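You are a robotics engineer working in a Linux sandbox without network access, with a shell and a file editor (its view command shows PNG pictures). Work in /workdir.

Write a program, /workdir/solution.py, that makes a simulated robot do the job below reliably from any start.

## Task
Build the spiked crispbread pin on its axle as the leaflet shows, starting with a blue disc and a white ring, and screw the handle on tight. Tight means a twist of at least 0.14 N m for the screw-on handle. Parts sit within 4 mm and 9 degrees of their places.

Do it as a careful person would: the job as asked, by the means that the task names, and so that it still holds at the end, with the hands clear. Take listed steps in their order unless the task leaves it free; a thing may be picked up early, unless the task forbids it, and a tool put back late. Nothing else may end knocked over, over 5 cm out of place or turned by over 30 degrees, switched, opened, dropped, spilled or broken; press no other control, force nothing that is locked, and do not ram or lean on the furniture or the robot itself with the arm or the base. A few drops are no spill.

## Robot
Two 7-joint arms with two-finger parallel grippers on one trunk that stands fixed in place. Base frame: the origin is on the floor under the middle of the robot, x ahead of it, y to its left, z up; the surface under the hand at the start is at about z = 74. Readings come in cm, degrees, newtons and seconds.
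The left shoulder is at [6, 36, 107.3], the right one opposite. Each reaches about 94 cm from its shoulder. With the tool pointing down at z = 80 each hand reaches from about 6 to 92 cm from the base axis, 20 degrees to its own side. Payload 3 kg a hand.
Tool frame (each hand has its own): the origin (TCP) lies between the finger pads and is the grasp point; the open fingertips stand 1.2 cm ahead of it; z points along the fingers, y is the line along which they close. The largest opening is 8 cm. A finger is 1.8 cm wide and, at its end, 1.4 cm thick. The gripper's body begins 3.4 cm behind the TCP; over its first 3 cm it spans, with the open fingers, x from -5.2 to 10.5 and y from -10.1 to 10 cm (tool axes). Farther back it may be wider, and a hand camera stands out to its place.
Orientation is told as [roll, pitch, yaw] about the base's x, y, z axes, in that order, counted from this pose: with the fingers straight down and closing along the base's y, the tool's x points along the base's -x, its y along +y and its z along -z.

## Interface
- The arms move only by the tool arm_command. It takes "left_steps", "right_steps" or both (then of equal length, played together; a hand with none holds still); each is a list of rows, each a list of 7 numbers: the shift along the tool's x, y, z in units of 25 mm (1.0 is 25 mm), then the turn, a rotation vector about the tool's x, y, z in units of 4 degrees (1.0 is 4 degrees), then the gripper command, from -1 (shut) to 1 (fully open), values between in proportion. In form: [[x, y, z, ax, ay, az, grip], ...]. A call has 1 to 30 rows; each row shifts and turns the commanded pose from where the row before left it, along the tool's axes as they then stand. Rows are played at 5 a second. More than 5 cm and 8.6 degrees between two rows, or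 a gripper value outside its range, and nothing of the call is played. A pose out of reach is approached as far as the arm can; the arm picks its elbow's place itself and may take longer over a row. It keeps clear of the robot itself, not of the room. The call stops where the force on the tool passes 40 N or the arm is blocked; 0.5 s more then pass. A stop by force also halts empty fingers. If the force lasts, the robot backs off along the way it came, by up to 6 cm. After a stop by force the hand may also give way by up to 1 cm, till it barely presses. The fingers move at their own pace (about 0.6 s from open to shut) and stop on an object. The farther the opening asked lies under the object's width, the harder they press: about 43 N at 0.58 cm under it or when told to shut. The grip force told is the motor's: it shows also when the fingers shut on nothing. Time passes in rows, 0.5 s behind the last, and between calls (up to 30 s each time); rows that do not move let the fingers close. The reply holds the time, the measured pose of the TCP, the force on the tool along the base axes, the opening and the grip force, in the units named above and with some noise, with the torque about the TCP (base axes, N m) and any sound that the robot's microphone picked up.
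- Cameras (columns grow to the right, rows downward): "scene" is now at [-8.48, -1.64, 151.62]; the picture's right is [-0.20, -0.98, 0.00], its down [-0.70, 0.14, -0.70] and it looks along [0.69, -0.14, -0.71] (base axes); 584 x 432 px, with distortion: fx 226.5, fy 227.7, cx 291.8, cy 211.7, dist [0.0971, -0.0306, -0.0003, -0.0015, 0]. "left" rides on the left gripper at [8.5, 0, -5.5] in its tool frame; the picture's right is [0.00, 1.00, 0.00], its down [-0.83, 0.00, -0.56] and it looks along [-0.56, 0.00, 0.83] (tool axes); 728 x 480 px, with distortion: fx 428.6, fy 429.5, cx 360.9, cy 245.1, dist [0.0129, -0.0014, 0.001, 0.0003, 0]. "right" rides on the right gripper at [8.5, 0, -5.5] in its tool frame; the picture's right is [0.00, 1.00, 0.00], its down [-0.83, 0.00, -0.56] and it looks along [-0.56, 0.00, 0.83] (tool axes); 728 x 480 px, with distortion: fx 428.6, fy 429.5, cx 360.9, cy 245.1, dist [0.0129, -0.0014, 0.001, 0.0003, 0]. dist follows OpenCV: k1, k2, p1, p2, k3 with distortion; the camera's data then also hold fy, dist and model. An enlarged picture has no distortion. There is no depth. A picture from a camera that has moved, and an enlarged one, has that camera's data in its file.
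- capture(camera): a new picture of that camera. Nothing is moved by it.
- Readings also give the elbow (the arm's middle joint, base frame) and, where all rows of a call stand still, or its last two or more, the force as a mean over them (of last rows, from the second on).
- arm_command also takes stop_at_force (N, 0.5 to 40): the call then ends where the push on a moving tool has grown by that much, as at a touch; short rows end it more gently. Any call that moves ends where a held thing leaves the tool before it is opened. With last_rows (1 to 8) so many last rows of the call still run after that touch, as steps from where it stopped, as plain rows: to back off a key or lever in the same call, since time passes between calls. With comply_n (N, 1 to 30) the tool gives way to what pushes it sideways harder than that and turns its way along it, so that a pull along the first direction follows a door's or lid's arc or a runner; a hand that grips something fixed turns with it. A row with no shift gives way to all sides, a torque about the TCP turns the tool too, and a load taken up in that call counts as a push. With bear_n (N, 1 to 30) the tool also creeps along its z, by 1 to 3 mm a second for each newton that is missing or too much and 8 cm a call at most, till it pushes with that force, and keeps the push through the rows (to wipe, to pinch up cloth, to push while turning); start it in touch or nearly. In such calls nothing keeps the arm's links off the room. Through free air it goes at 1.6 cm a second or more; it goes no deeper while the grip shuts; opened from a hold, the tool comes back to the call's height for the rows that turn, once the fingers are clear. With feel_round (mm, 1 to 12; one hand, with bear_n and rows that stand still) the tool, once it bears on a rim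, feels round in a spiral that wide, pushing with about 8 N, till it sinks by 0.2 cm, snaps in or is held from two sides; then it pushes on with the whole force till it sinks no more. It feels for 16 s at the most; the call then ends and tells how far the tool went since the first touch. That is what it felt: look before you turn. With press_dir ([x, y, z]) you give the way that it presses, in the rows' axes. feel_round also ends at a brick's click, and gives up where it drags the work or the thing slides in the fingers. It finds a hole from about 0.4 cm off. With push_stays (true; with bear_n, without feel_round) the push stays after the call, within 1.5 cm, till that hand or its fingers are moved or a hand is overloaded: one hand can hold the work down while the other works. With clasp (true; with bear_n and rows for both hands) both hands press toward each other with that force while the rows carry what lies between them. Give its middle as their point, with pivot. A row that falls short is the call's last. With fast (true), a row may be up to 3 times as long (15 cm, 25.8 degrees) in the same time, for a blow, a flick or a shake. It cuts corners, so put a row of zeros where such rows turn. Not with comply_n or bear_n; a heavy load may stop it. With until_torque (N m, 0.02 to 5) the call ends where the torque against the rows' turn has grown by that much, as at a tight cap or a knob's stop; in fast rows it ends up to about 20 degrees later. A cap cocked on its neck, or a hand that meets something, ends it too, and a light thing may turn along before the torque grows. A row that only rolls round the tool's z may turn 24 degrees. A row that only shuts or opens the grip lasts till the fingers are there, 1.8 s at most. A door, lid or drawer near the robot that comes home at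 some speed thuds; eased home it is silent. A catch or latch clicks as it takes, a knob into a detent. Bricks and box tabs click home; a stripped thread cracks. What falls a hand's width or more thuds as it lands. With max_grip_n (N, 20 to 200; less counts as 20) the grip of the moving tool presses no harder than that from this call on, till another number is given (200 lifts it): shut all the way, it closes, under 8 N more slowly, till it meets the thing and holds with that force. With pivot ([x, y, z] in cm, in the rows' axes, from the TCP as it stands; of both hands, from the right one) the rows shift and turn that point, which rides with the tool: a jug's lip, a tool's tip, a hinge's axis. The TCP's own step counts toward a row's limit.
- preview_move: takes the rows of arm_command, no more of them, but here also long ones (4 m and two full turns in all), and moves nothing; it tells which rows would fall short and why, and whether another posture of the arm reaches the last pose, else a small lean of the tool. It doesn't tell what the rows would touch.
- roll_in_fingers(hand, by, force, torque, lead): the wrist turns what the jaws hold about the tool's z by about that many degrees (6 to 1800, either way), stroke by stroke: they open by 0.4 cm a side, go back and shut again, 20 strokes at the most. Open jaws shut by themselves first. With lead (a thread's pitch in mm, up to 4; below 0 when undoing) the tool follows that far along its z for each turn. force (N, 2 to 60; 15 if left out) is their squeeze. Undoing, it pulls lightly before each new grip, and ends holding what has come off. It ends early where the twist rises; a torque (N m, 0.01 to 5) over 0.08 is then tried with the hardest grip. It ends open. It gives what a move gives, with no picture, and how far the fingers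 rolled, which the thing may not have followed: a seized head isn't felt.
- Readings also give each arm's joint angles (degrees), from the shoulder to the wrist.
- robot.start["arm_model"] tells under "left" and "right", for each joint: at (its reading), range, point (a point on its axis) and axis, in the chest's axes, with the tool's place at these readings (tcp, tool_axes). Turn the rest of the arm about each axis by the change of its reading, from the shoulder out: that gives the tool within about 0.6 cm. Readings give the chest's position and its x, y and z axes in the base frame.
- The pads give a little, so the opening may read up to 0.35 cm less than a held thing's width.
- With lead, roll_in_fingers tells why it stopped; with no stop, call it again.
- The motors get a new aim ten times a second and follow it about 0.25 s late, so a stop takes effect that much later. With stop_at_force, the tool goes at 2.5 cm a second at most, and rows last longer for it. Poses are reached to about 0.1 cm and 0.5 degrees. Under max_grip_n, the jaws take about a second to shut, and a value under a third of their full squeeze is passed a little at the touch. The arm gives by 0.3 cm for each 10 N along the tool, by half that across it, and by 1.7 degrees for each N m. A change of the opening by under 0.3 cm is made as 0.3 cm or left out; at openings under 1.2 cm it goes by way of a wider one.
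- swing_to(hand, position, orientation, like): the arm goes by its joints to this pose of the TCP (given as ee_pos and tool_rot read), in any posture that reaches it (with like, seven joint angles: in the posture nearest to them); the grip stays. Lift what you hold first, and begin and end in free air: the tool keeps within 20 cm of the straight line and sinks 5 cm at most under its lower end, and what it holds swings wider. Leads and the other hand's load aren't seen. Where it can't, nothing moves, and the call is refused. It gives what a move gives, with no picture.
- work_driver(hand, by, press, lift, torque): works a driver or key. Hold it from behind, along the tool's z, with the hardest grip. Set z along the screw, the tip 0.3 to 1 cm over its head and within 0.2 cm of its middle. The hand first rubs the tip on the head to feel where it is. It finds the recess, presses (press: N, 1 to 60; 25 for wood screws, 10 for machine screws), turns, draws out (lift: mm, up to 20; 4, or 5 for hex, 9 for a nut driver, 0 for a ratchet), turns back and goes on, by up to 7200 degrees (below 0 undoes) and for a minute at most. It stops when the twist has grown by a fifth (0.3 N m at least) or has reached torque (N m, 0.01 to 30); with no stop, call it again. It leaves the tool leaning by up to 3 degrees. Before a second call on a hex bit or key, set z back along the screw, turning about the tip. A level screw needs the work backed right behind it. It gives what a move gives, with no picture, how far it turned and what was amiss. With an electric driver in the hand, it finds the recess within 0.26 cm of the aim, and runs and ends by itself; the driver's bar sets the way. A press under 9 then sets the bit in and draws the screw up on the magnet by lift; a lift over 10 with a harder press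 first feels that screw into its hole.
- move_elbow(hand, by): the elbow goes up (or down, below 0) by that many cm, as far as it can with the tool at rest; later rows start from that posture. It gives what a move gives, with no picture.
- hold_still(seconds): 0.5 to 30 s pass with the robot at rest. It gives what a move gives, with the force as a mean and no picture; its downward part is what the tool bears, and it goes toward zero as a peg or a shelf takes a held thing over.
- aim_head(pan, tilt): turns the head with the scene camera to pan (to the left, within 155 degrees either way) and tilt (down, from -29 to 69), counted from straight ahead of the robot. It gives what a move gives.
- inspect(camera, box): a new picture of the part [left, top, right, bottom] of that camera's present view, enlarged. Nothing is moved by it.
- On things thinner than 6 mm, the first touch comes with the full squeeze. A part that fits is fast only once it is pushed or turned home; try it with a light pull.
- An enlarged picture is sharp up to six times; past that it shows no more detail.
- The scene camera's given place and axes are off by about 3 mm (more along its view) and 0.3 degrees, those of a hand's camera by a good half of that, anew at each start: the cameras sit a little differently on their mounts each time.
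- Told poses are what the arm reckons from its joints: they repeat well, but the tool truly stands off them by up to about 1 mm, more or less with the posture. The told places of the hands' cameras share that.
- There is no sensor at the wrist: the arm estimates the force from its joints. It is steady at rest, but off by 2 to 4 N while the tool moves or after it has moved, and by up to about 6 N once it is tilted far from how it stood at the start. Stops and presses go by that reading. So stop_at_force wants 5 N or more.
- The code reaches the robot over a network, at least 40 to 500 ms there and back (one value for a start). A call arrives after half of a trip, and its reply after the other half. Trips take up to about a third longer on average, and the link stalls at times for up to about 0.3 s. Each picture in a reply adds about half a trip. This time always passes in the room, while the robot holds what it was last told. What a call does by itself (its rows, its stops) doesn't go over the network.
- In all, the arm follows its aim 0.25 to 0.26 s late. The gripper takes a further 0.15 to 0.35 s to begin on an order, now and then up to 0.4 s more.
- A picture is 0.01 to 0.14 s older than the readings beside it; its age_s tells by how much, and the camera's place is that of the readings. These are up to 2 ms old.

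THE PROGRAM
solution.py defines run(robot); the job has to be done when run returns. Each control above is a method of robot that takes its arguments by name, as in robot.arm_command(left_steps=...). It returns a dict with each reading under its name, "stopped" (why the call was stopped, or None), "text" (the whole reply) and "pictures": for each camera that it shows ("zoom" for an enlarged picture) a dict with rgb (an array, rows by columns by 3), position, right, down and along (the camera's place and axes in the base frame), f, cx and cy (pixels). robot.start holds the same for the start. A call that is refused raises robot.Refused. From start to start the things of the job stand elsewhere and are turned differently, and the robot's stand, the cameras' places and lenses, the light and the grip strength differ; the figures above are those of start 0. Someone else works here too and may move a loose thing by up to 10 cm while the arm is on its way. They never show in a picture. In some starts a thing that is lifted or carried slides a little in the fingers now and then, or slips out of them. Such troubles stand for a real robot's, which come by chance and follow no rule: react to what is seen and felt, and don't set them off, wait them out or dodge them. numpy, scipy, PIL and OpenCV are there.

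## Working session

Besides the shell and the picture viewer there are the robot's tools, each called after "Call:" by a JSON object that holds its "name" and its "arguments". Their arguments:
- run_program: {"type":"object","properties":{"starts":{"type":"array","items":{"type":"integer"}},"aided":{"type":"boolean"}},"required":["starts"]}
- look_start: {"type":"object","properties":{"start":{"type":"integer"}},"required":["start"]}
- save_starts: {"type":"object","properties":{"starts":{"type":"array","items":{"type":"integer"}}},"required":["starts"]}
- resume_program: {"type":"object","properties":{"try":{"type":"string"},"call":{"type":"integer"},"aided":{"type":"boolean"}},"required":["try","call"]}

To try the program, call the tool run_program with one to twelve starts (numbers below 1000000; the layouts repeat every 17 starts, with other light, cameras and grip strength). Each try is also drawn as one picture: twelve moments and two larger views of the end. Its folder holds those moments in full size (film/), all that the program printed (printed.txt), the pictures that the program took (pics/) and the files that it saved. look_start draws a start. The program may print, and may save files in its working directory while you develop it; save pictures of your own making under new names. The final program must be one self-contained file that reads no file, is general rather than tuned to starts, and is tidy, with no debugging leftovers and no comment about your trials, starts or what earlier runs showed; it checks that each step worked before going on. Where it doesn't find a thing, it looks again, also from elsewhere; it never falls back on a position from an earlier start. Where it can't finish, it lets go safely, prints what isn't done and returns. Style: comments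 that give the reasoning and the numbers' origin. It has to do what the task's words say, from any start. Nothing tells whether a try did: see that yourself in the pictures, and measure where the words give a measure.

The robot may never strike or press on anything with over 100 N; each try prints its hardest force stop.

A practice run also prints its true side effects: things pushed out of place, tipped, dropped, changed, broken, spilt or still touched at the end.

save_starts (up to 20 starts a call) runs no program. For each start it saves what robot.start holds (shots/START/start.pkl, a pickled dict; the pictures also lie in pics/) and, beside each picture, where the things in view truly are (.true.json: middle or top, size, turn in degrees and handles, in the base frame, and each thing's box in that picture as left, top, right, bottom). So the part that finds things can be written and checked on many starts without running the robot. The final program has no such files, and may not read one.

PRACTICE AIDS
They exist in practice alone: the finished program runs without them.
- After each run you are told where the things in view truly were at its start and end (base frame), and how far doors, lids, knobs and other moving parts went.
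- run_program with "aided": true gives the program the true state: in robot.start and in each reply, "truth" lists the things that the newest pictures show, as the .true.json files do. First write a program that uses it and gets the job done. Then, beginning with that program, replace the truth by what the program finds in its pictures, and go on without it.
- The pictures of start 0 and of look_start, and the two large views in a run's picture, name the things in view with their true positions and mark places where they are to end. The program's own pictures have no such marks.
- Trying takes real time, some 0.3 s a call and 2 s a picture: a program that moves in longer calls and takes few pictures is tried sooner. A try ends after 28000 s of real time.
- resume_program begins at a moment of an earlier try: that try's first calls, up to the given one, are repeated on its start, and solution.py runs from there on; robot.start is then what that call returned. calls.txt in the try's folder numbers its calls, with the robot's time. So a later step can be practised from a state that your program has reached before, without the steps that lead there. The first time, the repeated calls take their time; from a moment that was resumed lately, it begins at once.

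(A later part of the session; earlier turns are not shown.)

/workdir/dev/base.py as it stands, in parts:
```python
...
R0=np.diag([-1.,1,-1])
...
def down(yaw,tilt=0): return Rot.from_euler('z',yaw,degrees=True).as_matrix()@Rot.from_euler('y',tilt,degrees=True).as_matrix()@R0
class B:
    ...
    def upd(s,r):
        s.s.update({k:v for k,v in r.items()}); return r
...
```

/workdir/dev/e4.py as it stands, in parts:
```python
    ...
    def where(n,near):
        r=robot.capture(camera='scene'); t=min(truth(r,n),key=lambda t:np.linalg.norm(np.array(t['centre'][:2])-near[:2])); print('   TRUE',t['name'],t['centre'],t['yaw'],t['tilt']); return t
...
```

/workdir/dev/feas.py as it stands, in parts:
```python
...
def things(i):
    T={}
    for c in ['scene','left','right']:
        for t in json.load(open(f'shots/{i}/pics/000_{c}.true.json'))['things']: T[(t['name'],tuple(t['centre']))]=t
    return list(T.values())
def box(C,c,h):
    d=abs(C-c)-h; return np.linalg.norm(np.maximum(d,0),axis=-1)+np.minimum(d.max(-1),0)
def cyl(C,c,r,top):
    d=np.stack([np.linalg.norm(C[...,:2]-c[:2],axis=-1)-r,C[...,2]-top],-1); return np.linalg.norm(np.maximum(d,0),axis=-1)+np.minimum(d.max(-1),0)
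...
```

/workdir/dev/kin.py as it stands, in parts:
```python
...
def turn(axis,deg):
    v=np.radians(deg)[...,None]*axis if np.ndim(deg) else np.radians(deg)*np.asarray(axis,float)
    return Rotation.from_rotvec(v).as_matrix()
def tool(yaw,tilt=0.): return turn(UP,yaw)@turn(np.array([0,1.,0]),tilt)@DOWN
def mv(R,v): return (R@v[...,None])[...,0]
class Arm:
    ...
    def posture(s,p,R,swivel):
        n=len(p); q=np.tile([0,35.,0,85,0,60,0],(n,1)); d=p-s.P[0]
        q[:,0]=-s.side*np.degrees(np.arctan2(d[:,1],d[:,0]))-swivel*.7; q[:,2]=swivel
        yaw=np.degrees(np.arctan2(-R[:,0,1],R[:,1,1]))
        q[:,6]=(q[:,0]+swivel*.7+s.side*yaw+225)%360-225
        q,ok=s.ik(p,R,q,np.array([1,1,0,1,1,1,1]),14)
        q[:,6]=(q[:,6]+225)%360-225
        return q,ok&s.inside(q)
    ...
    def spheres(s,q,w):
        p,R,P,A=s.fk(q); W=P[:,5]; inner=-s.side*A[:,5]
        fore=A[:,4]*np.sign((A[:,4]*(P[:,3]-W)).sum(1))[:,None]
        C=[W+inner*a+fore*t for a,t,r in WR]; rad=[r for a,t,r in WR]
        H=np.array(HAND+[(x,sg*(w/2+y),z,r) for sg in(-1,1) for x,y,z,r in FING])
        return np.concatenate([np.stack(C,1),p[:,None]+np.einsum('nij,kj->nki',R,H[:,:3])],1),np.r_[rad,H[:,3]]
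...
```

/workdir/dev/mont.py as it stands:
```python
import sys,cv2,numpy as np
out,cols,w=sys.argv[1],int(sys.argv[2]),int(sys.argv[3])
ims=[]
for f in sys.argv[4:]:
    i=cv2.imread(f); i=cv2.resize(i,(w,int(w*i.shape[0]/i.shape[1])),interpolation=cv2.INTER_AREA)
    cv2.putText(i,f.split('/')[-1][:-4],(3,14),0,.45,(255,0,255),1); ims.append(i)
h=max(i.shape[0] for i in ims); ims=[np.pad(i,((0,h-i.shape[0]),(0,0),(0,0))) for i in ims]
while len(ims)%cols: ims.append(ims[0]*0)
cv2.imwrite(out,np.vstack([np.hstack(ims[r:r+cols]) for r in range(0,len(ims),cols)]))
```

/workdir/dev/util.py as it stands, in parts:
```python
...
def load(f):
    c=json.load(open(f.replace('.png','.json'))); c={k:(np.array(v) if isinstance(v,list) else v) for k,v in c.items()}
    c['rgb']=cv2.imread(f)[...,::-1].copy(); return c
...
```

View /tmp/a.png

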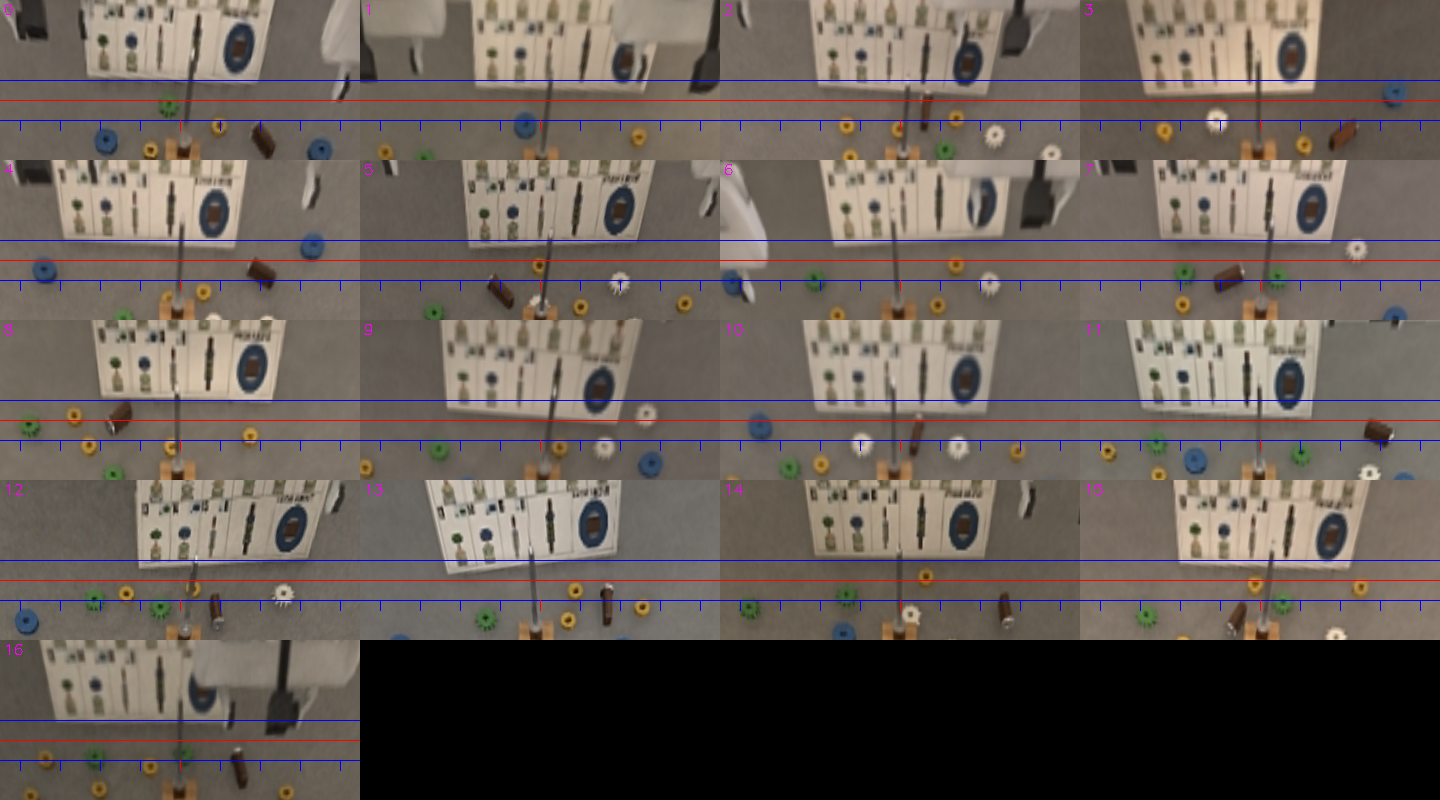

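Call:
{"name": "run_program", "arguments": {"starts": [3], "aided": true}}

```text
start 3: the program ran to its end; ended at 71 s after 47 calls; force stops 4, the hardest at 77 N; side effects: none; picture: runs/006_start3/film.png
truly, at the start (base frame, cm): end disc middle [69.3, 30.6, 74.4], turned 76.0 degrees; white spiked ring middle [73.0, 17.2, 74.5], turned -171.0 degrees; ring spacer middle [83.1, 23.4, 74.4], turned -176.0 degrees; green spiked ring middle [64.5, 18.9, 74.5], turned 105.0 degrees; ring spacer middle [79.3, -11.4, 74.4], turned -93.0 degrees; white spiked ring middle [57.2, -20.7, 74.5], turned 178.0 degrees; ring spacer middle [63.7, -2.1, 74.4], turned 175.0 degrees; green spiked ring middle [54.3, 26.2, 74.5], turned -56.0 degrees; ring spacer middle [64.0, -28.6, 74.4], turned -150.0 degrees; white spiked ring middle [85.6, 10.4, 74.5], turned 179.0 degrees; ring spacer middle [69.1, -14.2, 74.4], turned -110.0 degrees; green spiked ring middle [52.4, 4.7, 74.5], turned 79.0 degrees; end disc middle [92.2, -34.1, 74.4], turned 77.0 degrees; screw-on handle middle [80.8, -20.7, 75.5], turned 126.0 degrees; pin axle middle [72.0, 0.0, 85.4], turned -90.0 degrees
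truly, at the end (base frame, cm): end disc middle [69.3, 30.6, 74.4], turned 76.0 degrees; white spiked ring middle [73.0, 17.2, 74.5], turned -171.0 degrees; ring spacer middle [83.1, 23.4, 74.4], turned -176.0 degrees; green spiked ring middle [64.5, 18.9, 74.5], turned 105.0 degrees; ring spacer middle [79.3, -11.4, 74.4], turned -93.0 degrees; white spiked ring middle [57.2, -20.7, 74.5], turned 178.0 degrees; ring spacer middle [63.7, -2.1, 74.4], turned 175.0 degrees; green spiked ring middle [54.3, 26.2, 74.5], turned -56.0 degrees; ring spacer middle [64.0, -28.6, 74.4], turned -150.0 degrees; white spiked ring middle [85.6, 10.4, 74.5], turned 179.0 degrees; ring spacer middle [69.1, -14.2, 74.4], turned -110.0 degrees; green spiked ring middle [52.4, 4.7, 74.5], turned 79.0 degrees; end disc middle [80.3, -34.2, 74.4], turned 77.0 degrees; screw-on handle middle [80.8, -20.7, 75.5], turned 126.0 degrees; pin axle middle [72.0, 0.0, 85.4], turned -90.0 degrees; crispbread pin leaflet middle [102.7, 7.2, 87.3], turned -89.0 degrees
is now the measured one {'stops so far': '4, the hardest at 77 N', 'stopped in row 6 (right hand)': 'the force on the tool passed its limit at 59 N (the readings are from after the stop); the commanded pose is now the measured one'}
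   TRUE white spiked ring [73.0, 17.2, 74.5] -171.0 0
like [30.9 29.   0.  83.7 -0.  67.3 30.9] [ True]
50.2 right swing [66.01, -0.03, 103.0] [0.0, -0.2, -0.2] F [1.9, -0.4, -2.4] T [0.19, 0.38, 0.03] w 7.16 0.1 q [29.4, 29.0, 1.9, 83.8, -1.1, 67.1, 31.7]  {'stops so far': '4, the hardest at 77 N'}
53.0 right grip 0.0 [66.0, -0.03, 103.0] [0.0, -0.1, -0.2] F [1.8, -0.3, -2.3] T [0.18, 0.36, 0.02] w 0.0 27.3 q [29.4, 29.0, 2.0, 83.9, -1.1, 67.1, 31.7]  {'stops so far': '4, the hardest at 77 N'}
54.4 right move->[69  0 96] [68.99, 0.07, 95.99] [-0.1, 0.1, 0.3] F [0.2, -0.5, -1.6] T [0.18, 0.07, -0.09] w 0.0 27.1 q [28.5, 37.9, 1.8, 79.6, -1.3, 62.6, 30.1]  {'stops so far': '4, the hardest at 77 N'}
58.4 right move->[71.5  0.  96. ] [71.21, -0.05, 96.05] [-0.1, 0.0, -0.2] F [-0.5, -0.3, -2.7] T [0.17, 0.2, -0.01] w 0.0 26.8 q [27.8, 42.2, 1.5, 72.3, -1.2, 65.6, 29.6] stopped in row 13 (right hand): the force on the tool changed by as much as was asked; the commanded pose now lies on the row's line, as far along as the tool got {'stops so far': '4, the hardest at 77 N', 'stopped in row 13 (right hand)': "the force on the tool changed by as much as was asked; the commanded pose now lies on the row's line, as far along as the tool got"}
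   TRUE pin axle [72.2, 0.0, 85.4] -90.0 1
59.5 right move->[69  0 96] [68.99, -0.08, 95.9] [0.5, 0.0, 0.3] F [1.5, -0.5, -1.6] T [0.1, 0.37, -0.06] w 0.0 27.2 q [28.1, 37.7, 2.0, 80.2, -0.9, 61.9, 29.8]  {'stops so far': '4, the hardest at 77 N'}
   TRUE pin axle [72.0, 0.0, 85.4] -90.0 0
61.3 right move->[ 69   0 103] [69.03, 0.07, 103.09] [-0.3, 0.0, -0.3] F [1.5, -1.2, -1.9] T [0.19, 0.33, -0.15] w 0.0 27.1 q [28.6, 35.0, 1.8, 73.9, -1.4, 71.3, 30.8]  {'stops so far': '4, the hardest at 77 N'}
like [ -22.6    6.4   40.   118.6   -4.9   56.6 -150. ] [ True]
66.4 right swing [60.03, -20.04, 103.04] [0.0, 0.0, 169.9] F [1.1, 1.1, -0.7] T [0.08, 0.2, 0.08] w 0.0 26.9 q [-19.8, 6.2, 37.1, 118.6, -4.5, 56.5, -150.3]  {'stops so far': '4, the hardest at 77 N'}
like [28.6 41.5  0.  63.2 -0.  75.3 13.6] [ True]
71.0 right swing [72.01, 0.05, 102.98] [0.0, 0.1, 14.8] F [0.1, -1.5, -1.6] T [0.21, 0.21, -0.06] w 0.0 27.5 q [27.7, 41.8, 1.6, 62.7, -1.0, 75.5, 14.3]  {'stops so far': '4, the hardest at 77 N'}
```

```bash
cd /workdir; sed 's/ T \[[^]]*\]//; s/{.*//' runs/006_start3/printed.txt | cut -c1-250 | head -32; python3 dev/mont.py /tmp/a.png 3 500 $(ls runs/006_start3/pics/*_right.png | grep -v 000_) runs/006_start3/pics/*zoom.png
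```

```text
2.2 left move->[ 42  45 108] [41.91, 45.06, 108.0] [0.0, 0.0, -0.2] F [0.0, -0.5, -1.0] w 8.0 0.1 q [-4.2, -32.5, -9.1, 148.6, -5.4, 63.7, -9.7]  
   TRUE end disc [92.2, -34.1, 74.4] 77.0 0
6.4 right grip 0.0 [61.56, -20.51, 113.22] [0.0, 0.0, 0.0] F [0.1, -0.9, 0.1] w 0.0 12.4 q [11.0, 2.9, 4.7, 105.8, -0.3, 71.3, 15.8]  
like [   1.1   26.3    0.   110.7   -3.8    1.  -176.1] [ True]
11.7 right swing [80.05, -33.98, 100.0] [0.0, 41.8, -179.2] F [0.4, 2.3, -2.2] w 0.0 12.9 q [1.4, 26.4, -0.3, 110.4, -4.4, 1.5, -175.3]  
13.9 right move->[ 91.  -34.1  79.4] [90.95, -34.08, 79.52] [0.0, 42.2, -178.7] F [0.3, 1.4, -2.7] w 0.0 12.8 q [0.4, 68.1, 0.7, 69.0, -4.1, 0.8, -176.7]  
   TRUE end disc [92.2, -34.1, 74.4] 77.0 0
15.2 right move->[ 91.  -34.1  77.4] [91.04, -34.07, 77.35] [-0.1, 42.0, -179.3] F [1.3, 1.7, -2.2] w 0.0 12.6 q [0.8, 71.5, 0.1, 65.8, -4.3, 0.7, -175.7]  
17.6 right move->[ 91.  -34.1  75.8] [91.09, -34.07, 76.43] [-0.1, 41.9, -179.2] F [0.9, 2.8, -1.1] w 0.0 11.9 q [0.7, 73.2, 0.3, 64.1, -4.8, 0.9, -175.5] stopped in row 8 (right hand): the force on the tool changed by as much as was asked; the comma
22.0 right move->[ 79.09 -34.07  76.43] [79.14, -34.13, 76.4] [-0.1, 42.6, -179.2] F [4.6, 1.5, 7.4] w 0.0 12.1 q [4.3, 55.9, -4.6, 102.2, -6.4, -20.9, -170.7]  
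23.2 right move->[ 79.14 -34.13  81.4 ] [78.92, -34.12, 80.67] [0.0, 41.5, -178.7] F [1.0, 2.1, -3.9] w 0.0 12.5 q [3.5, 49.0, -4.1, 106.4, -9.0, -17.1, -169.7]  
   TRUE end disc [80.3, -34.2, 74.4] 77.0 0
   TRUE white spiked ring [57.2, -20.7, 74.5] 178.0 0
25.6 right move->[ 75 -34 100] [75.09, -33.97, 99.93] [0.0, 41.7, -179.1] F [1.0, 0.8, -2.8] w 0.0 12.6 q [0.8, 19.5, -0.4, 121.6, -9.4, -2.9, -170.9]  
27.2 right grip 7.2 [75.1, -33.96, 99.98] [0.0, 41.8, -179.1] F [1.0, 1.4, -2.7] w 7.22 0.1 q [0.9, 19.5, -0.5, 121.6, -9.4, -2.9, -170.8]  
like [   7.9   -2.1    0.   146.7  -52.1   -3.9 -131.9] [ True]
29.1 right swing [57.24, -20.7, 100.08] [0.3, 38.3, -166.8] F [0.9, 2.1, -0.7] w 7.22 0.1 q [6.8, -2.0, 0.8, 146.0, -55.7, -3.9, -128.7]  
31.5 right move->[ 57.2 -20.7  79. ] [57.04, -20.63, 78.92] [0.0, 37.6, -167.1] F [2.2, 1.6, -2.0] w 7.22 0.0 q [-14.1, 31.8, 25.6, 126.5, -151.1, 15.4, -40.0]  
   TRUE white spiked ring [73.0, 17.2, 74.5] -171.0 0
34.1 right move->[73.  17.2 78. ] [66.01, 0.73, 78.46] [-0.5, 37.4, -167.9] F [1.1, 1.6, -1.7] w 7.22 0.0 q [11.7, 48.6, 18.4, 98.2, -102.5, 18.1, -75.8] stopped in row 10 (right hand): the force on the tool passed its limit at 77 N (the readings are
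35.2 right move->[73.  17.2 75.2] [66.02, 0.76, 78.5] [-0.5, 37.4, -167.9] F [0.7, 2.6, -0.8] w 7.22 0.1 q [11.8, 48.6, 18.4, 98.2, -102.5, 18.1, -75.8] stopped in row 2 (right hand): the force on the tool changed by as much as was asked; the command
36.0 right move->[66.02  0.76 78.75] [65.96, 0.77, 78.67] [0.1, 37.8, -167.1] F [0.3, 2.2, -2.7] w 7.22 0.1 q [12.0, 48.3, 18.3, 98.4, -103.2, 18.2, -75.6]  
39.0 right grip 0.0 [66.03, 0.75, 78.72] [0.0, 37.8, -166.7] F [2.0, 2.1, -1.8] w 0.0 1.3 q [11.8, 48.3, 18.2, 98.3, -103.3, 17.8, -75.9]  
40.3 right move->[73.  17.2 82. ] [66.78, 2.72, 79.06] [0.1, 37.5, -166.7] F [1.3, 1.4, -1.3] w 0.0 0.1 q [12.9, 50.0, 19.1, 95.4, -98.0, 19.0, -81.0] stopped in row 3 (right hand): the force on the tool passed its limit at 46 N (the readings are fro
   TRUE white spiked ring [73.0, 17.2, 74.5] -171.0 0
41.6 right move->[73.   7.2 80. ] [66.81, 3.07, 79.13] [0.2, 36.9, -167.5] F [0.5, 1.6, -1.9] w 0.0 0.0 q [13.2, 50.1, 19.4, 95.2, -95.6, 20.0, -82.5] stopped in row 2 (right hand): the force on the tool passed its limit at 64 N (the readings are fro
42.7 right move->[73.   7.2 75.2] [66.82, 3.07, 79.14] [0.2, 37.0, -167.4] F [1.0, 1.3, -1.8] w 0.0 26.3 q [13.2, 50.1, 19.3, 95.2, -95.7, 19.9, -82.5] stopped in row 2 (right hand): the force on the tool changed by as much as was asked; the commande
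44.3 right grip 7.2 [66.02, 3.98, 79.23] [-0.3, 36.7, -167.3] F [-11.8, 14.5, -1.9] w 6.93 0.0 q [13.8, 49.9, 19.7, 95.5, -95.4, 20.1, -82.2]  
46.0 right move->[ 73.    7.2 100. ] [69.6, 4.92, 89.34] [-2.6, 35.7, -171.1] F [0.9, 3.4, 0.2] w 7.1 0.1 q [8.9, 43.6, 26.4, 94.7, -74.2, 24.2, -102.0] stopped in row 6 (right hand): the force on the tool passed its limit at 59 N (the readings are f
   TRUE white spiked ring [73.0, 17.2, 74.5] -171.0 0
like [30.9 29.   0.  83.7 -0.  67.3 30.9] [ True]
50.2 right swing [66.01, -0.03, 103.0] [0.0, -0.2, -0.2] F [1.9, -0.4, -2.4] w 7.16 0.1 q [29.4, 29.0, 1.9, 83.8, -1.1, 67.1, 31.7]  
```

View /tmp/a.png

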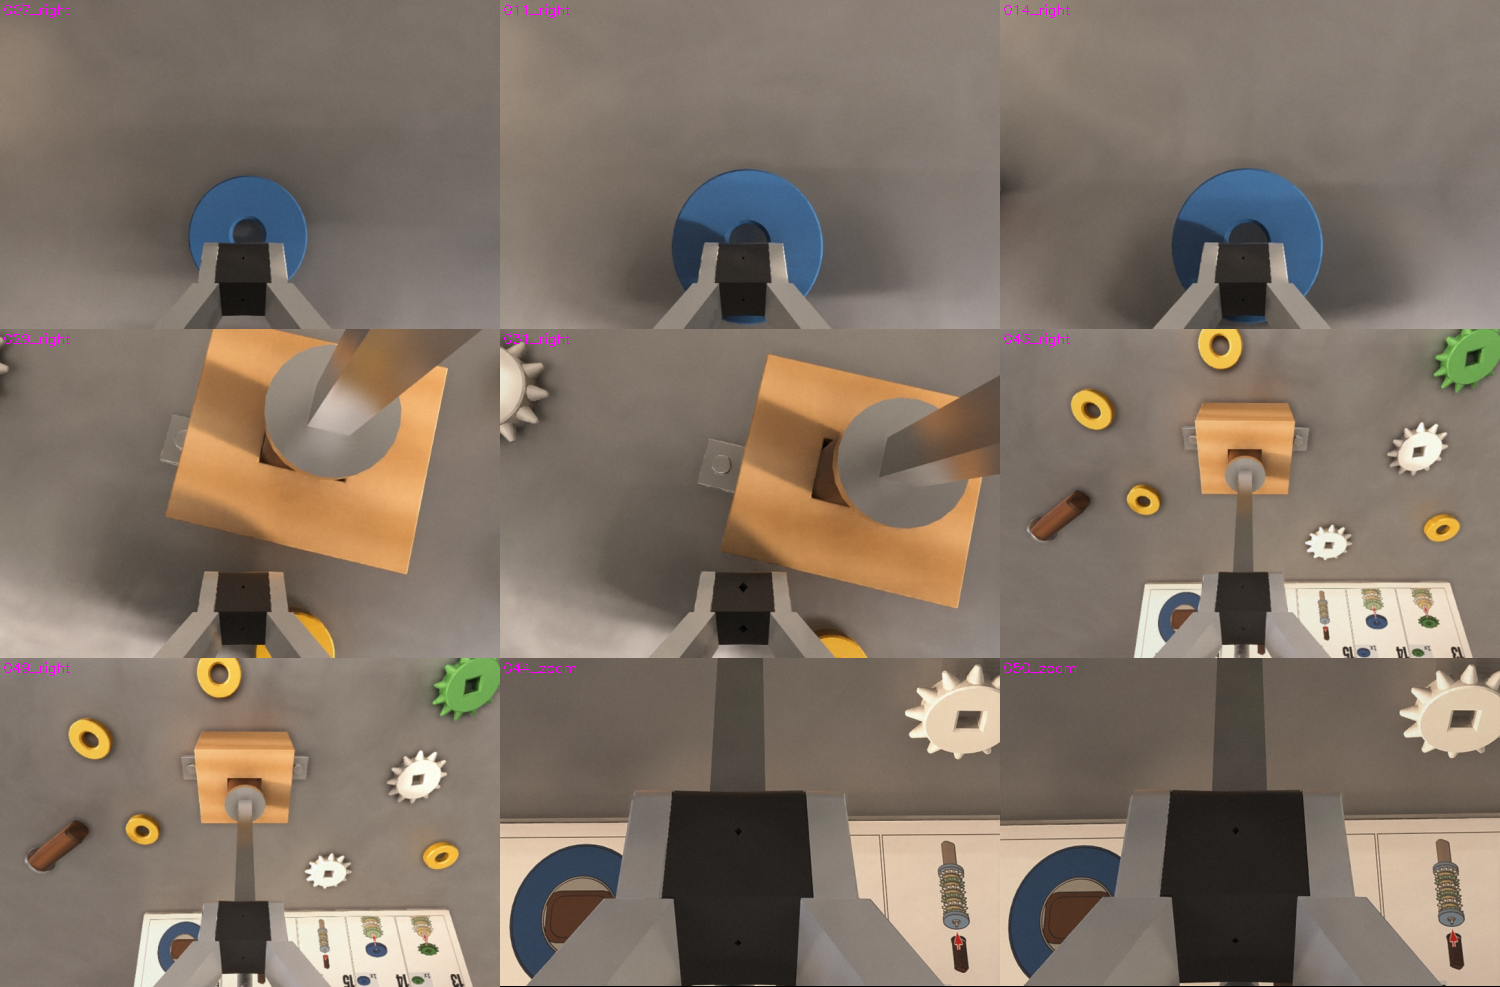

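```bash
cd /workdir
cat > dev/feas2.py <<'EOF'
import sys,json,pickle,time; sys.path.insert(0,'dev')
from kin import *
exec(open('dev/feas.py').read().split('def clear')[0].split('from kin import *')[1])
LF=[(23,26,-19.5,24),(16,23,-26,22),(20,23,-22,21.5),(28,21,-14,22),(29,25,-14,23),(18,23,-24,24),(16,23.5,-26,26),(25,24.5,-18,24),(19,25.5,-23,25),(23,22.5,-19,19),(21,22,-21,22),(29,23,-13,20.5),(10,23,-32,25),(23,21.5,-19,25),(21,26,-21,25.5),(20,24,-22,23),(30.5,24.5,-12,24)]
def clear(C,r,ax,stack,lf):
    d=[cyl(C,ax,.7,96),cyl(C,ax,1.6,81.8),box(C,np.r_[ax[:2],74],[3.5,4,5]),box(C,np.r_[ax[:2],74],[1.2,6.2,.6])]
    if stack>81.8: d.append(cyl(C,ax,2.9,stack))
    a=ax[:2]+[lf[1],lf[0]]; b=ax[:2]+[lf[3],lf[2]]; t=(a-b)/np.linalg.norm(a-b); n=np.array([t[1],-t[0]]); X=C[...,:2]-(a+b)/2
    e=np.stack([(-(X@n)+(C[...,2]-74)*.32)*.95,abs(X@t)-21,C[...,2]-103],-1); d.append(np.linalg.norm(np.maximum(e,0),axis=-1)+np.minimum(e.max(-1),0))
    return (np.min(d,0)-r).min(-1)
TIP=np.array([[x,y,z] for x,z in((-.9,.9),(-.65,1.2),(.65,1.2),(.9,.9)) for y in(-1.4,1.4)])
for i in range(17):
    st=pickle.load(open(f'shots/{i}/start.pkl','rb')); T=things(i); ax=np.array([t for t in T if t['name']=='pin axle'][0]['centre'])
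    arms=[Arm(h,st) for h in('left','right')]
    for t in T:
        if t['name']=='pin axle': continue
        c=np.array(t['centre']); hd='handle' in t['name']
        yaws=np.array([t['yaw'],t['yaw']+180]) if hd else np.arange(0,360,30.)+(t['yaw']+15 if 'white' in t['name'] else t['yaw'])
        Y,S=[a.ravel() for a in np.meshgrid(yaws,[0,25,50])]
        R=tool(Y,0*Y); p=np.tile(c,(len(Y),1)); p[:,2]=75.4; v=-9
        for a in arms:
            q,ok=a.posture(p,R,S); C,r=a.spheres(q,(2 if hd else t['size'][0])+1.4)
            v=max(v,np.where(ok,clear(C,r,ax,0,LF[i]),-9).max())
        if v>1.5: continue
        out=f"{i:2d} {t['name'][:6]} rel {np.round(c-ax,1)[:2]} v{v:.1f}"
        Y,Ti,Ro,S=[a.ravel() for a in np.meshgrid(np.arange(0,360,20.),[0,-15,15,30,42,54],[0,-18,18],[0,25,50,-25])]
        R=tool(Y,Ti)@turn(np.array([1.,0,0]),Ro); L=np.einsum('nij,kj->nki',R,TIP); low=L[...,2]<L[...,2].min(1,keepdims=True)+.02
        p=np.r_[c[:2],t['foot_top_z'][1]]-(L*low[...,None]).sum(1)/low.sum(1)[:,None]; res=[]
        for a in arms:
            q,ok=a.posture(p,R,S); C,r=a.spheres(q,0); ok&=(C[:,:-12,2]-r[:-12]).min(1)>75.2
            res.append(np.where(ok,clear(C,r,ax,0,LF[i]),-9))
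        for nm,m in(('pitch',Ro==0),('any',Ti<99)):
            k=int(np.argmax([r[m].max() for r in res])); j=np.argmax(np.where(m,res[k],-99)); out+=f" | {nm} {res[k][j]:.1f} {'LR'[k]} y{Y[j]%360:.0f} t{Ti[j]} r{Ro[j]} s{S[j]}"
        if max(r[Ro==0].max() for r in res)<3.2: print(out)
EOF
time python3 dev/feas2.py
```

```text
 0 green  rel [16.7  2.9] v-9.0 | pitch -1.4 R y220 t42 r0 s50 | any -1.4 R y220 t42 r0 s50
 0 ring s rel [5.6 7.4] v-2.3 | pitch 2.8 L y80 t42 r0 s-25 | any 3.4 L y80 t42 r18 s50
 2 ring s rel [11.8  0.6] v-2.8 | pitch 2.5 R y20 t15 r0 s-25 | any 4.0 R y340 t15 r18 s0
 4 white  rel [ 2.2 -9.2] v0.9 | pitch 2.6 R y280 t42 r0 s25 | any 3.0 R y260 t42 r-18 s0
 4 ring s rel [8.4 1.6] v-4.1 | pitch 0.6 L y80 t42 r0 s-25 | any 1.7 L y40 t30 r18 s0
 5 ring s rel [18.  -0.5] v0.5 | pitch 2.8 R y220 t42 r0 s50 | any 2.9 R y200 t42 r18 s50
 5 white  rel [ 8.1 -0.3] v-1.9 | pitch 3.1 R y320 t42 r0 s50 | any 3.2 R y340 t42 r-18 s-25
 6 ring s rel [-3.3  9.2] v1.4 | pitch 3.0 L y120 t42 r0 s25 | any 3.5 L y80 t42 r-18 s25
 7 green  rel [13.7 -4.8] v-2.7 | pitch 2.2 R y300 t15 r0 s-25 | any 3.9 R y340 t15 r-18 s0
 7 ring s rel [-0.6 -9.9] v1.4 | pitch 2.9 R y260 t42 r0 s-25 | any 3.4 R y240 t42 r-18 s0
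 8 ring s rel [11.6  1.4] v-3.5 | pitch 3.1 L y60 t42 r0 s50 | any 4.0 L y40 t42 r18 s0
 9 ring s rel [11.9 -4.8] v-0.9 | pitch 2.8 R y200 t15 r0 s50 | any 3.6 R y20 t-15 r-18 s50
10 screw- rel [13.2 -5.3] v-9.0 | pitch 2.7 R y220 t15 r0 s50 | any 4.2 R y160 t15 r18 s50
15 ring s rel [17.3  1.1] v1.2 | pitch 2.7 L y140 t30 r0 s50 | any 3.4 L y180 t30 r-18 s50
15 screw- rel [7.6 5.8] v-0.4 | pitch 3.2 L y0 t0 r0 s50 | any 3.9 L y60 t42 r18 s50
16 green  rel [14.7 -1. ] v-9.0 | pitch 0.6 R y200 t42 r0 s50 | any 0.8 R y180 t42 r18 s25
real	0m12.883s
user	0m12.799s
sys	0m0.232s
```

```bash
cd /workdir; python3 - <<'EOF'
s=open('dev/feas2.py').read()
i=s.index("        Y,Ti,Ro,S=")
s=s[:i]+'''        Y,Ti,Ro,S,F=[a.ravel() for a in np.meshgrid(np.arange(0,360,15.),[0,-15,15,30,42,52],[0,8],[0,25,50,-25],[-1,1])]
        R=tool(Y,Ti)@turn(np.array([1.,0,0]),Ro*F); tp=np.stack([np.sign(Ti)*-.75,F*(4.7+.5*(Ro>0)),1.1+0*F],-1)
        p=np.r_[c[:2],t['foot_top_z'][1]]-mv(R,tp); res=[]
        for a in arms:
            d=(a.P[0]-c)*[1,1,0]; q,ok=a.posture(p+d/np.linalg.norm(d)*OFF,R,S); C,r=a.spheres(q,8); ok&=(C[:,:-12,2]-r[:-12]).min(1)>75.2
            res.append(np.where(ok,clear(C,r,ax,0,LF[i]),-9))
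        for nm,m in(('pitch',Ro==0),('any',Ti<99)):
            k=int(np.argmax([r[m].max() for r in res])); j=np.argmax(np.where(m,res[k],-99)); out+=f" | {nm} {res[k][j]:.1f} {'LR'[k]} y{Y[j]%360:.0f} t{Ti[j]} r{Ro[j]} s{S[j]} f{F[j]}"
        if max(r[Ro==0].max() for r in res)<4: print(out)
'''
open('dev/feas3.py','w').write('OFF=float(__import__("sys").argv[1])\n'+s)
EOF
python3 dev/feas3.py 0 > /tmp/o1 & python3 dev/feas3.py 1.0 > /tmp/o2; wait; cat /tmp/o1; echo; cat /tmp/o2
```

```text
 0 green  rel [16.7  2.9] v-9.0 | pitch 0.1 R y195 t42 r0 s50 f-1 | any 0.3 R y210 t42 r8 s50 f-1
 0 ring s rel [5.6 7.4] v-2.3 | pitch 3.0 L y105 t42 r0 s0 f1 | any 3.4 L y105 t42 r8 s-25 f1
 3 ring s rel [-8.3 -2.1] v0.6 | pitch 3.8 R y225 t42 r0 s50 f1 | any 4.0 R y210 t42 r8 s-25 f1
 4 white  rel [ 2.2 -9.2] v0.9 | pitch 2.7 R y225 t42 r0 s50 f-1 | any 3.1 R y225 t52 r8 s-25 f-1
 4 ring s rel [8.4 1.6] v-4.1 | pitch 1.7 L y210 t-15 r0 s50 f1 | any 1.7 L y210 t-15 r0 s50 f1
 5 ring s rel [18.  -0.5] v0.5 | pitch 2.8 R y15 t0 r0 s-25 f-1 | any 3.0 R y15 t0 r8 s-25 f-1
 5 white  rel [ 8.1 -0.3] v-1.9 | pitch 3.3 R y330 t30 r0 s25 f-1 | any 3.4 R y345 t30 r8 s-25 f-1
 6 ring s rel [-3.3  9.2] v1.4 | pitch 3.1 L y45 t42 r0 s25 f-1 | any 3.5 L y60 t42 r8 s0 f-1
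 7 ring s rel [-0.6 -9.9] v1.4 | pitch 3.1 R y210 t42 r0 s-25 f-1 | any 3.3 R y225 t42 r8 s0 f-1
 8 ring s rel [11.6  1.4] v-3.5 | pitch 3.9 L y165 t15 r0 s50 f1 | any 3.9 L y165 t15 r0 s50 f1
 9 ring s rel [11.9 -4.8] v-0.9 | pitch 3.9 R y345 t15 r0 s50 f1 | any 4.4 R y15 t-15 r8 s25 f1
 9 ring s rel [-6.2 -7.6] v1.3 | pitch 3.6 L y180 t42 r0 s-25 f-1 | any 3.8 L y180 t42 r8 s50 f-1
11 white  rel [  0.9 -10.1] v1.3 | pitch 3.3 R y330 t42 r0 s25 f1 | any 3.7 R y225 t52 r8 s50 f-1
15 ring s rel [17.3  1.1] v1.2 | pitch 3.4 L y165 t42 r0 s50 f1 | any 3.4 L y165 t42 r0 s50 f1
15 screw- rel [7.6 5.8] v-0.4 | pitch 3.6 L y60 t52 r0 s0 f-1 | any 3.8 L y90 t52 r8 s50 f1
16 green  rel [14.7 -1. ] v-9.0 | pitch 2.4 R y210 t42 r0 s25 f-1 | any 2.4 R y210 t42 r0 s25 f-1

 0 green  rel [16.7  2.9] v-9.0 | pitch 0.9 R y195 t42 r0 s50 f-1 | any 0.9 R y195 t42 r0 s50 f-1
 0 ring s rel [5.6 7.4] v-2.3 | pitch 3.1 L y120 t42 r0 s25 f1 | any 3.3 L y105 t42 r8 s0 f1
 2 ring s rel [11.8  0.6] v-2.8 | pitch 3.6 L y15 t30 r0 s-25 f-1 | any 3.6 L y15 t30 r0 s-25 f-1
 4 white  rel [ 2.2 -9.2] v0.9 | pitch 2.8 R y330 t42 r0 s0 f1 | any 3.2 R y225 t52 r8 s0 f-1
 4 ring s rel [8.4 1.6] v-4.1 | pitch 2.4 L y0 t0 r0 s50 f-1 | any 2.4 L y0 t0 r0 s50 f-1
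 5 ring s rel [18.  -0.5] v0.5 | pitch 3.5 R y195 t42 r0 s50 f-1 | any 3.5 R y195 t42 r0 s50 f-1
 5 white  rel [ 8.1 -0.3] v-1.9 | pitch 2.6 R y345 t42 r0 s25 f1 | any 2.6 R y345 t42 r0 s25 f1
 6 ring s rel [-3.3  9.2] v1.4 | pitch 3.9 L y60 t42 r0 s50 f-1 | any 4.2 L y75 t42 r8 s50 f-1
 7 ring s rel [-0.6 -9.9] v1.4 | pitch 3.3 R y210 t42 r0 s0 f-1 | any 3.6 R y315 t42 r8 s50 f1
 8 ring s rel [11.6  1.4] v-3.5 | pitch 3.5 L y165 t15 r0 s25 f1 | any 3.5 L y165 t15 r0 s25 f1
11 white  rel [  0.9 -10.1] v1.3 | pitch 3.6 R y315 t42 r0 s25 f1 | any 4.1 R y315 t52 r8 s25 f1
14 white  rel [ 9.4 -2.7] v-0.8 | pitch 4.0 R y330 t42 r0 s-25 f1 | any 4.0 R y330 t42 r0 s-25 f1
15 ring s rel [17.3  1.1] v1.2 | pitch 3.8 L y165 t42 r0 s50 f1 | any 3.8 L y165 t42 r0 s50 f1
15 screw- rel [7.6 5.8] v-0.4 | pitch 3.2 L y105 t52 r0 s0 f1 | any 3.5 L y90 t52 r8 s25 f1
16 green  rel [14.7 -1. ] v-9.0 | pitch 3.3 R y195 t30 r0 s50 f-1 | any 3.3 R y195 t30 r0 s50 f-1
```

```bash
cd /workdir
cat > dev/e5.py <<'EOF'
def run(robot):
    b=B(robot); arms={h:Arm(h,robot.start) for h in('left','right')}; log=[]
    def swing(h,p,R,sw=0):
        q,ok=arms[h].posture(np.array([p],float),R[None],np.array([sw],float))
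        e=Rot.from_matrix(R@R0.T).as_euler('xyz',degrees=True)
        b.upd(robot.swing_to(hand=h,position=[float(v) for v in p],orientation=e.tolist(),like=q[0].tolist()))
    def keep(tag,h,r,key): log.append((tag,h,r['pictures'][key],r.get('truth'),b.s[h+'_gripper_width']))
    for tag,x,z,t in(('near',44,108,28),('far',60,108,0)):
        for h,s in(('left',1),('right',-1)): swing(h,[x,25*s,z],down(0,t))
        for h in arms:
            keep(tag,h,robot.capture(camera=h),h)
            if tag=='near': keep('fingers',h,robot.inspect(camera=h,box=[100,330,630,480]),'zoom')
    ax=np.array([t for l in log for t in l[3] if t['name']=='pin axle'][0]['centre'])
    h,o=('left','right') if ax[1]>0 else ('right','left'); s=arms[h].side
    swing(o,[44,-45*s,108],down(0))
    for yaw in(0,-90*s,-180*s):
        swing(h,[ax[0],ax[1],103],down(yaw)); keep('axle',h,robot.inspect(camera=h,box=[220,20,510,290]),'zoom')
    st={k:v for k,v in robot.start.items()}
    pickle.dump((st,log),open('log.pkl','wb'))
EOF
cat dev/base.py dev/kin.py dev/e5.py > solution.py
```

```text
(no output)
```

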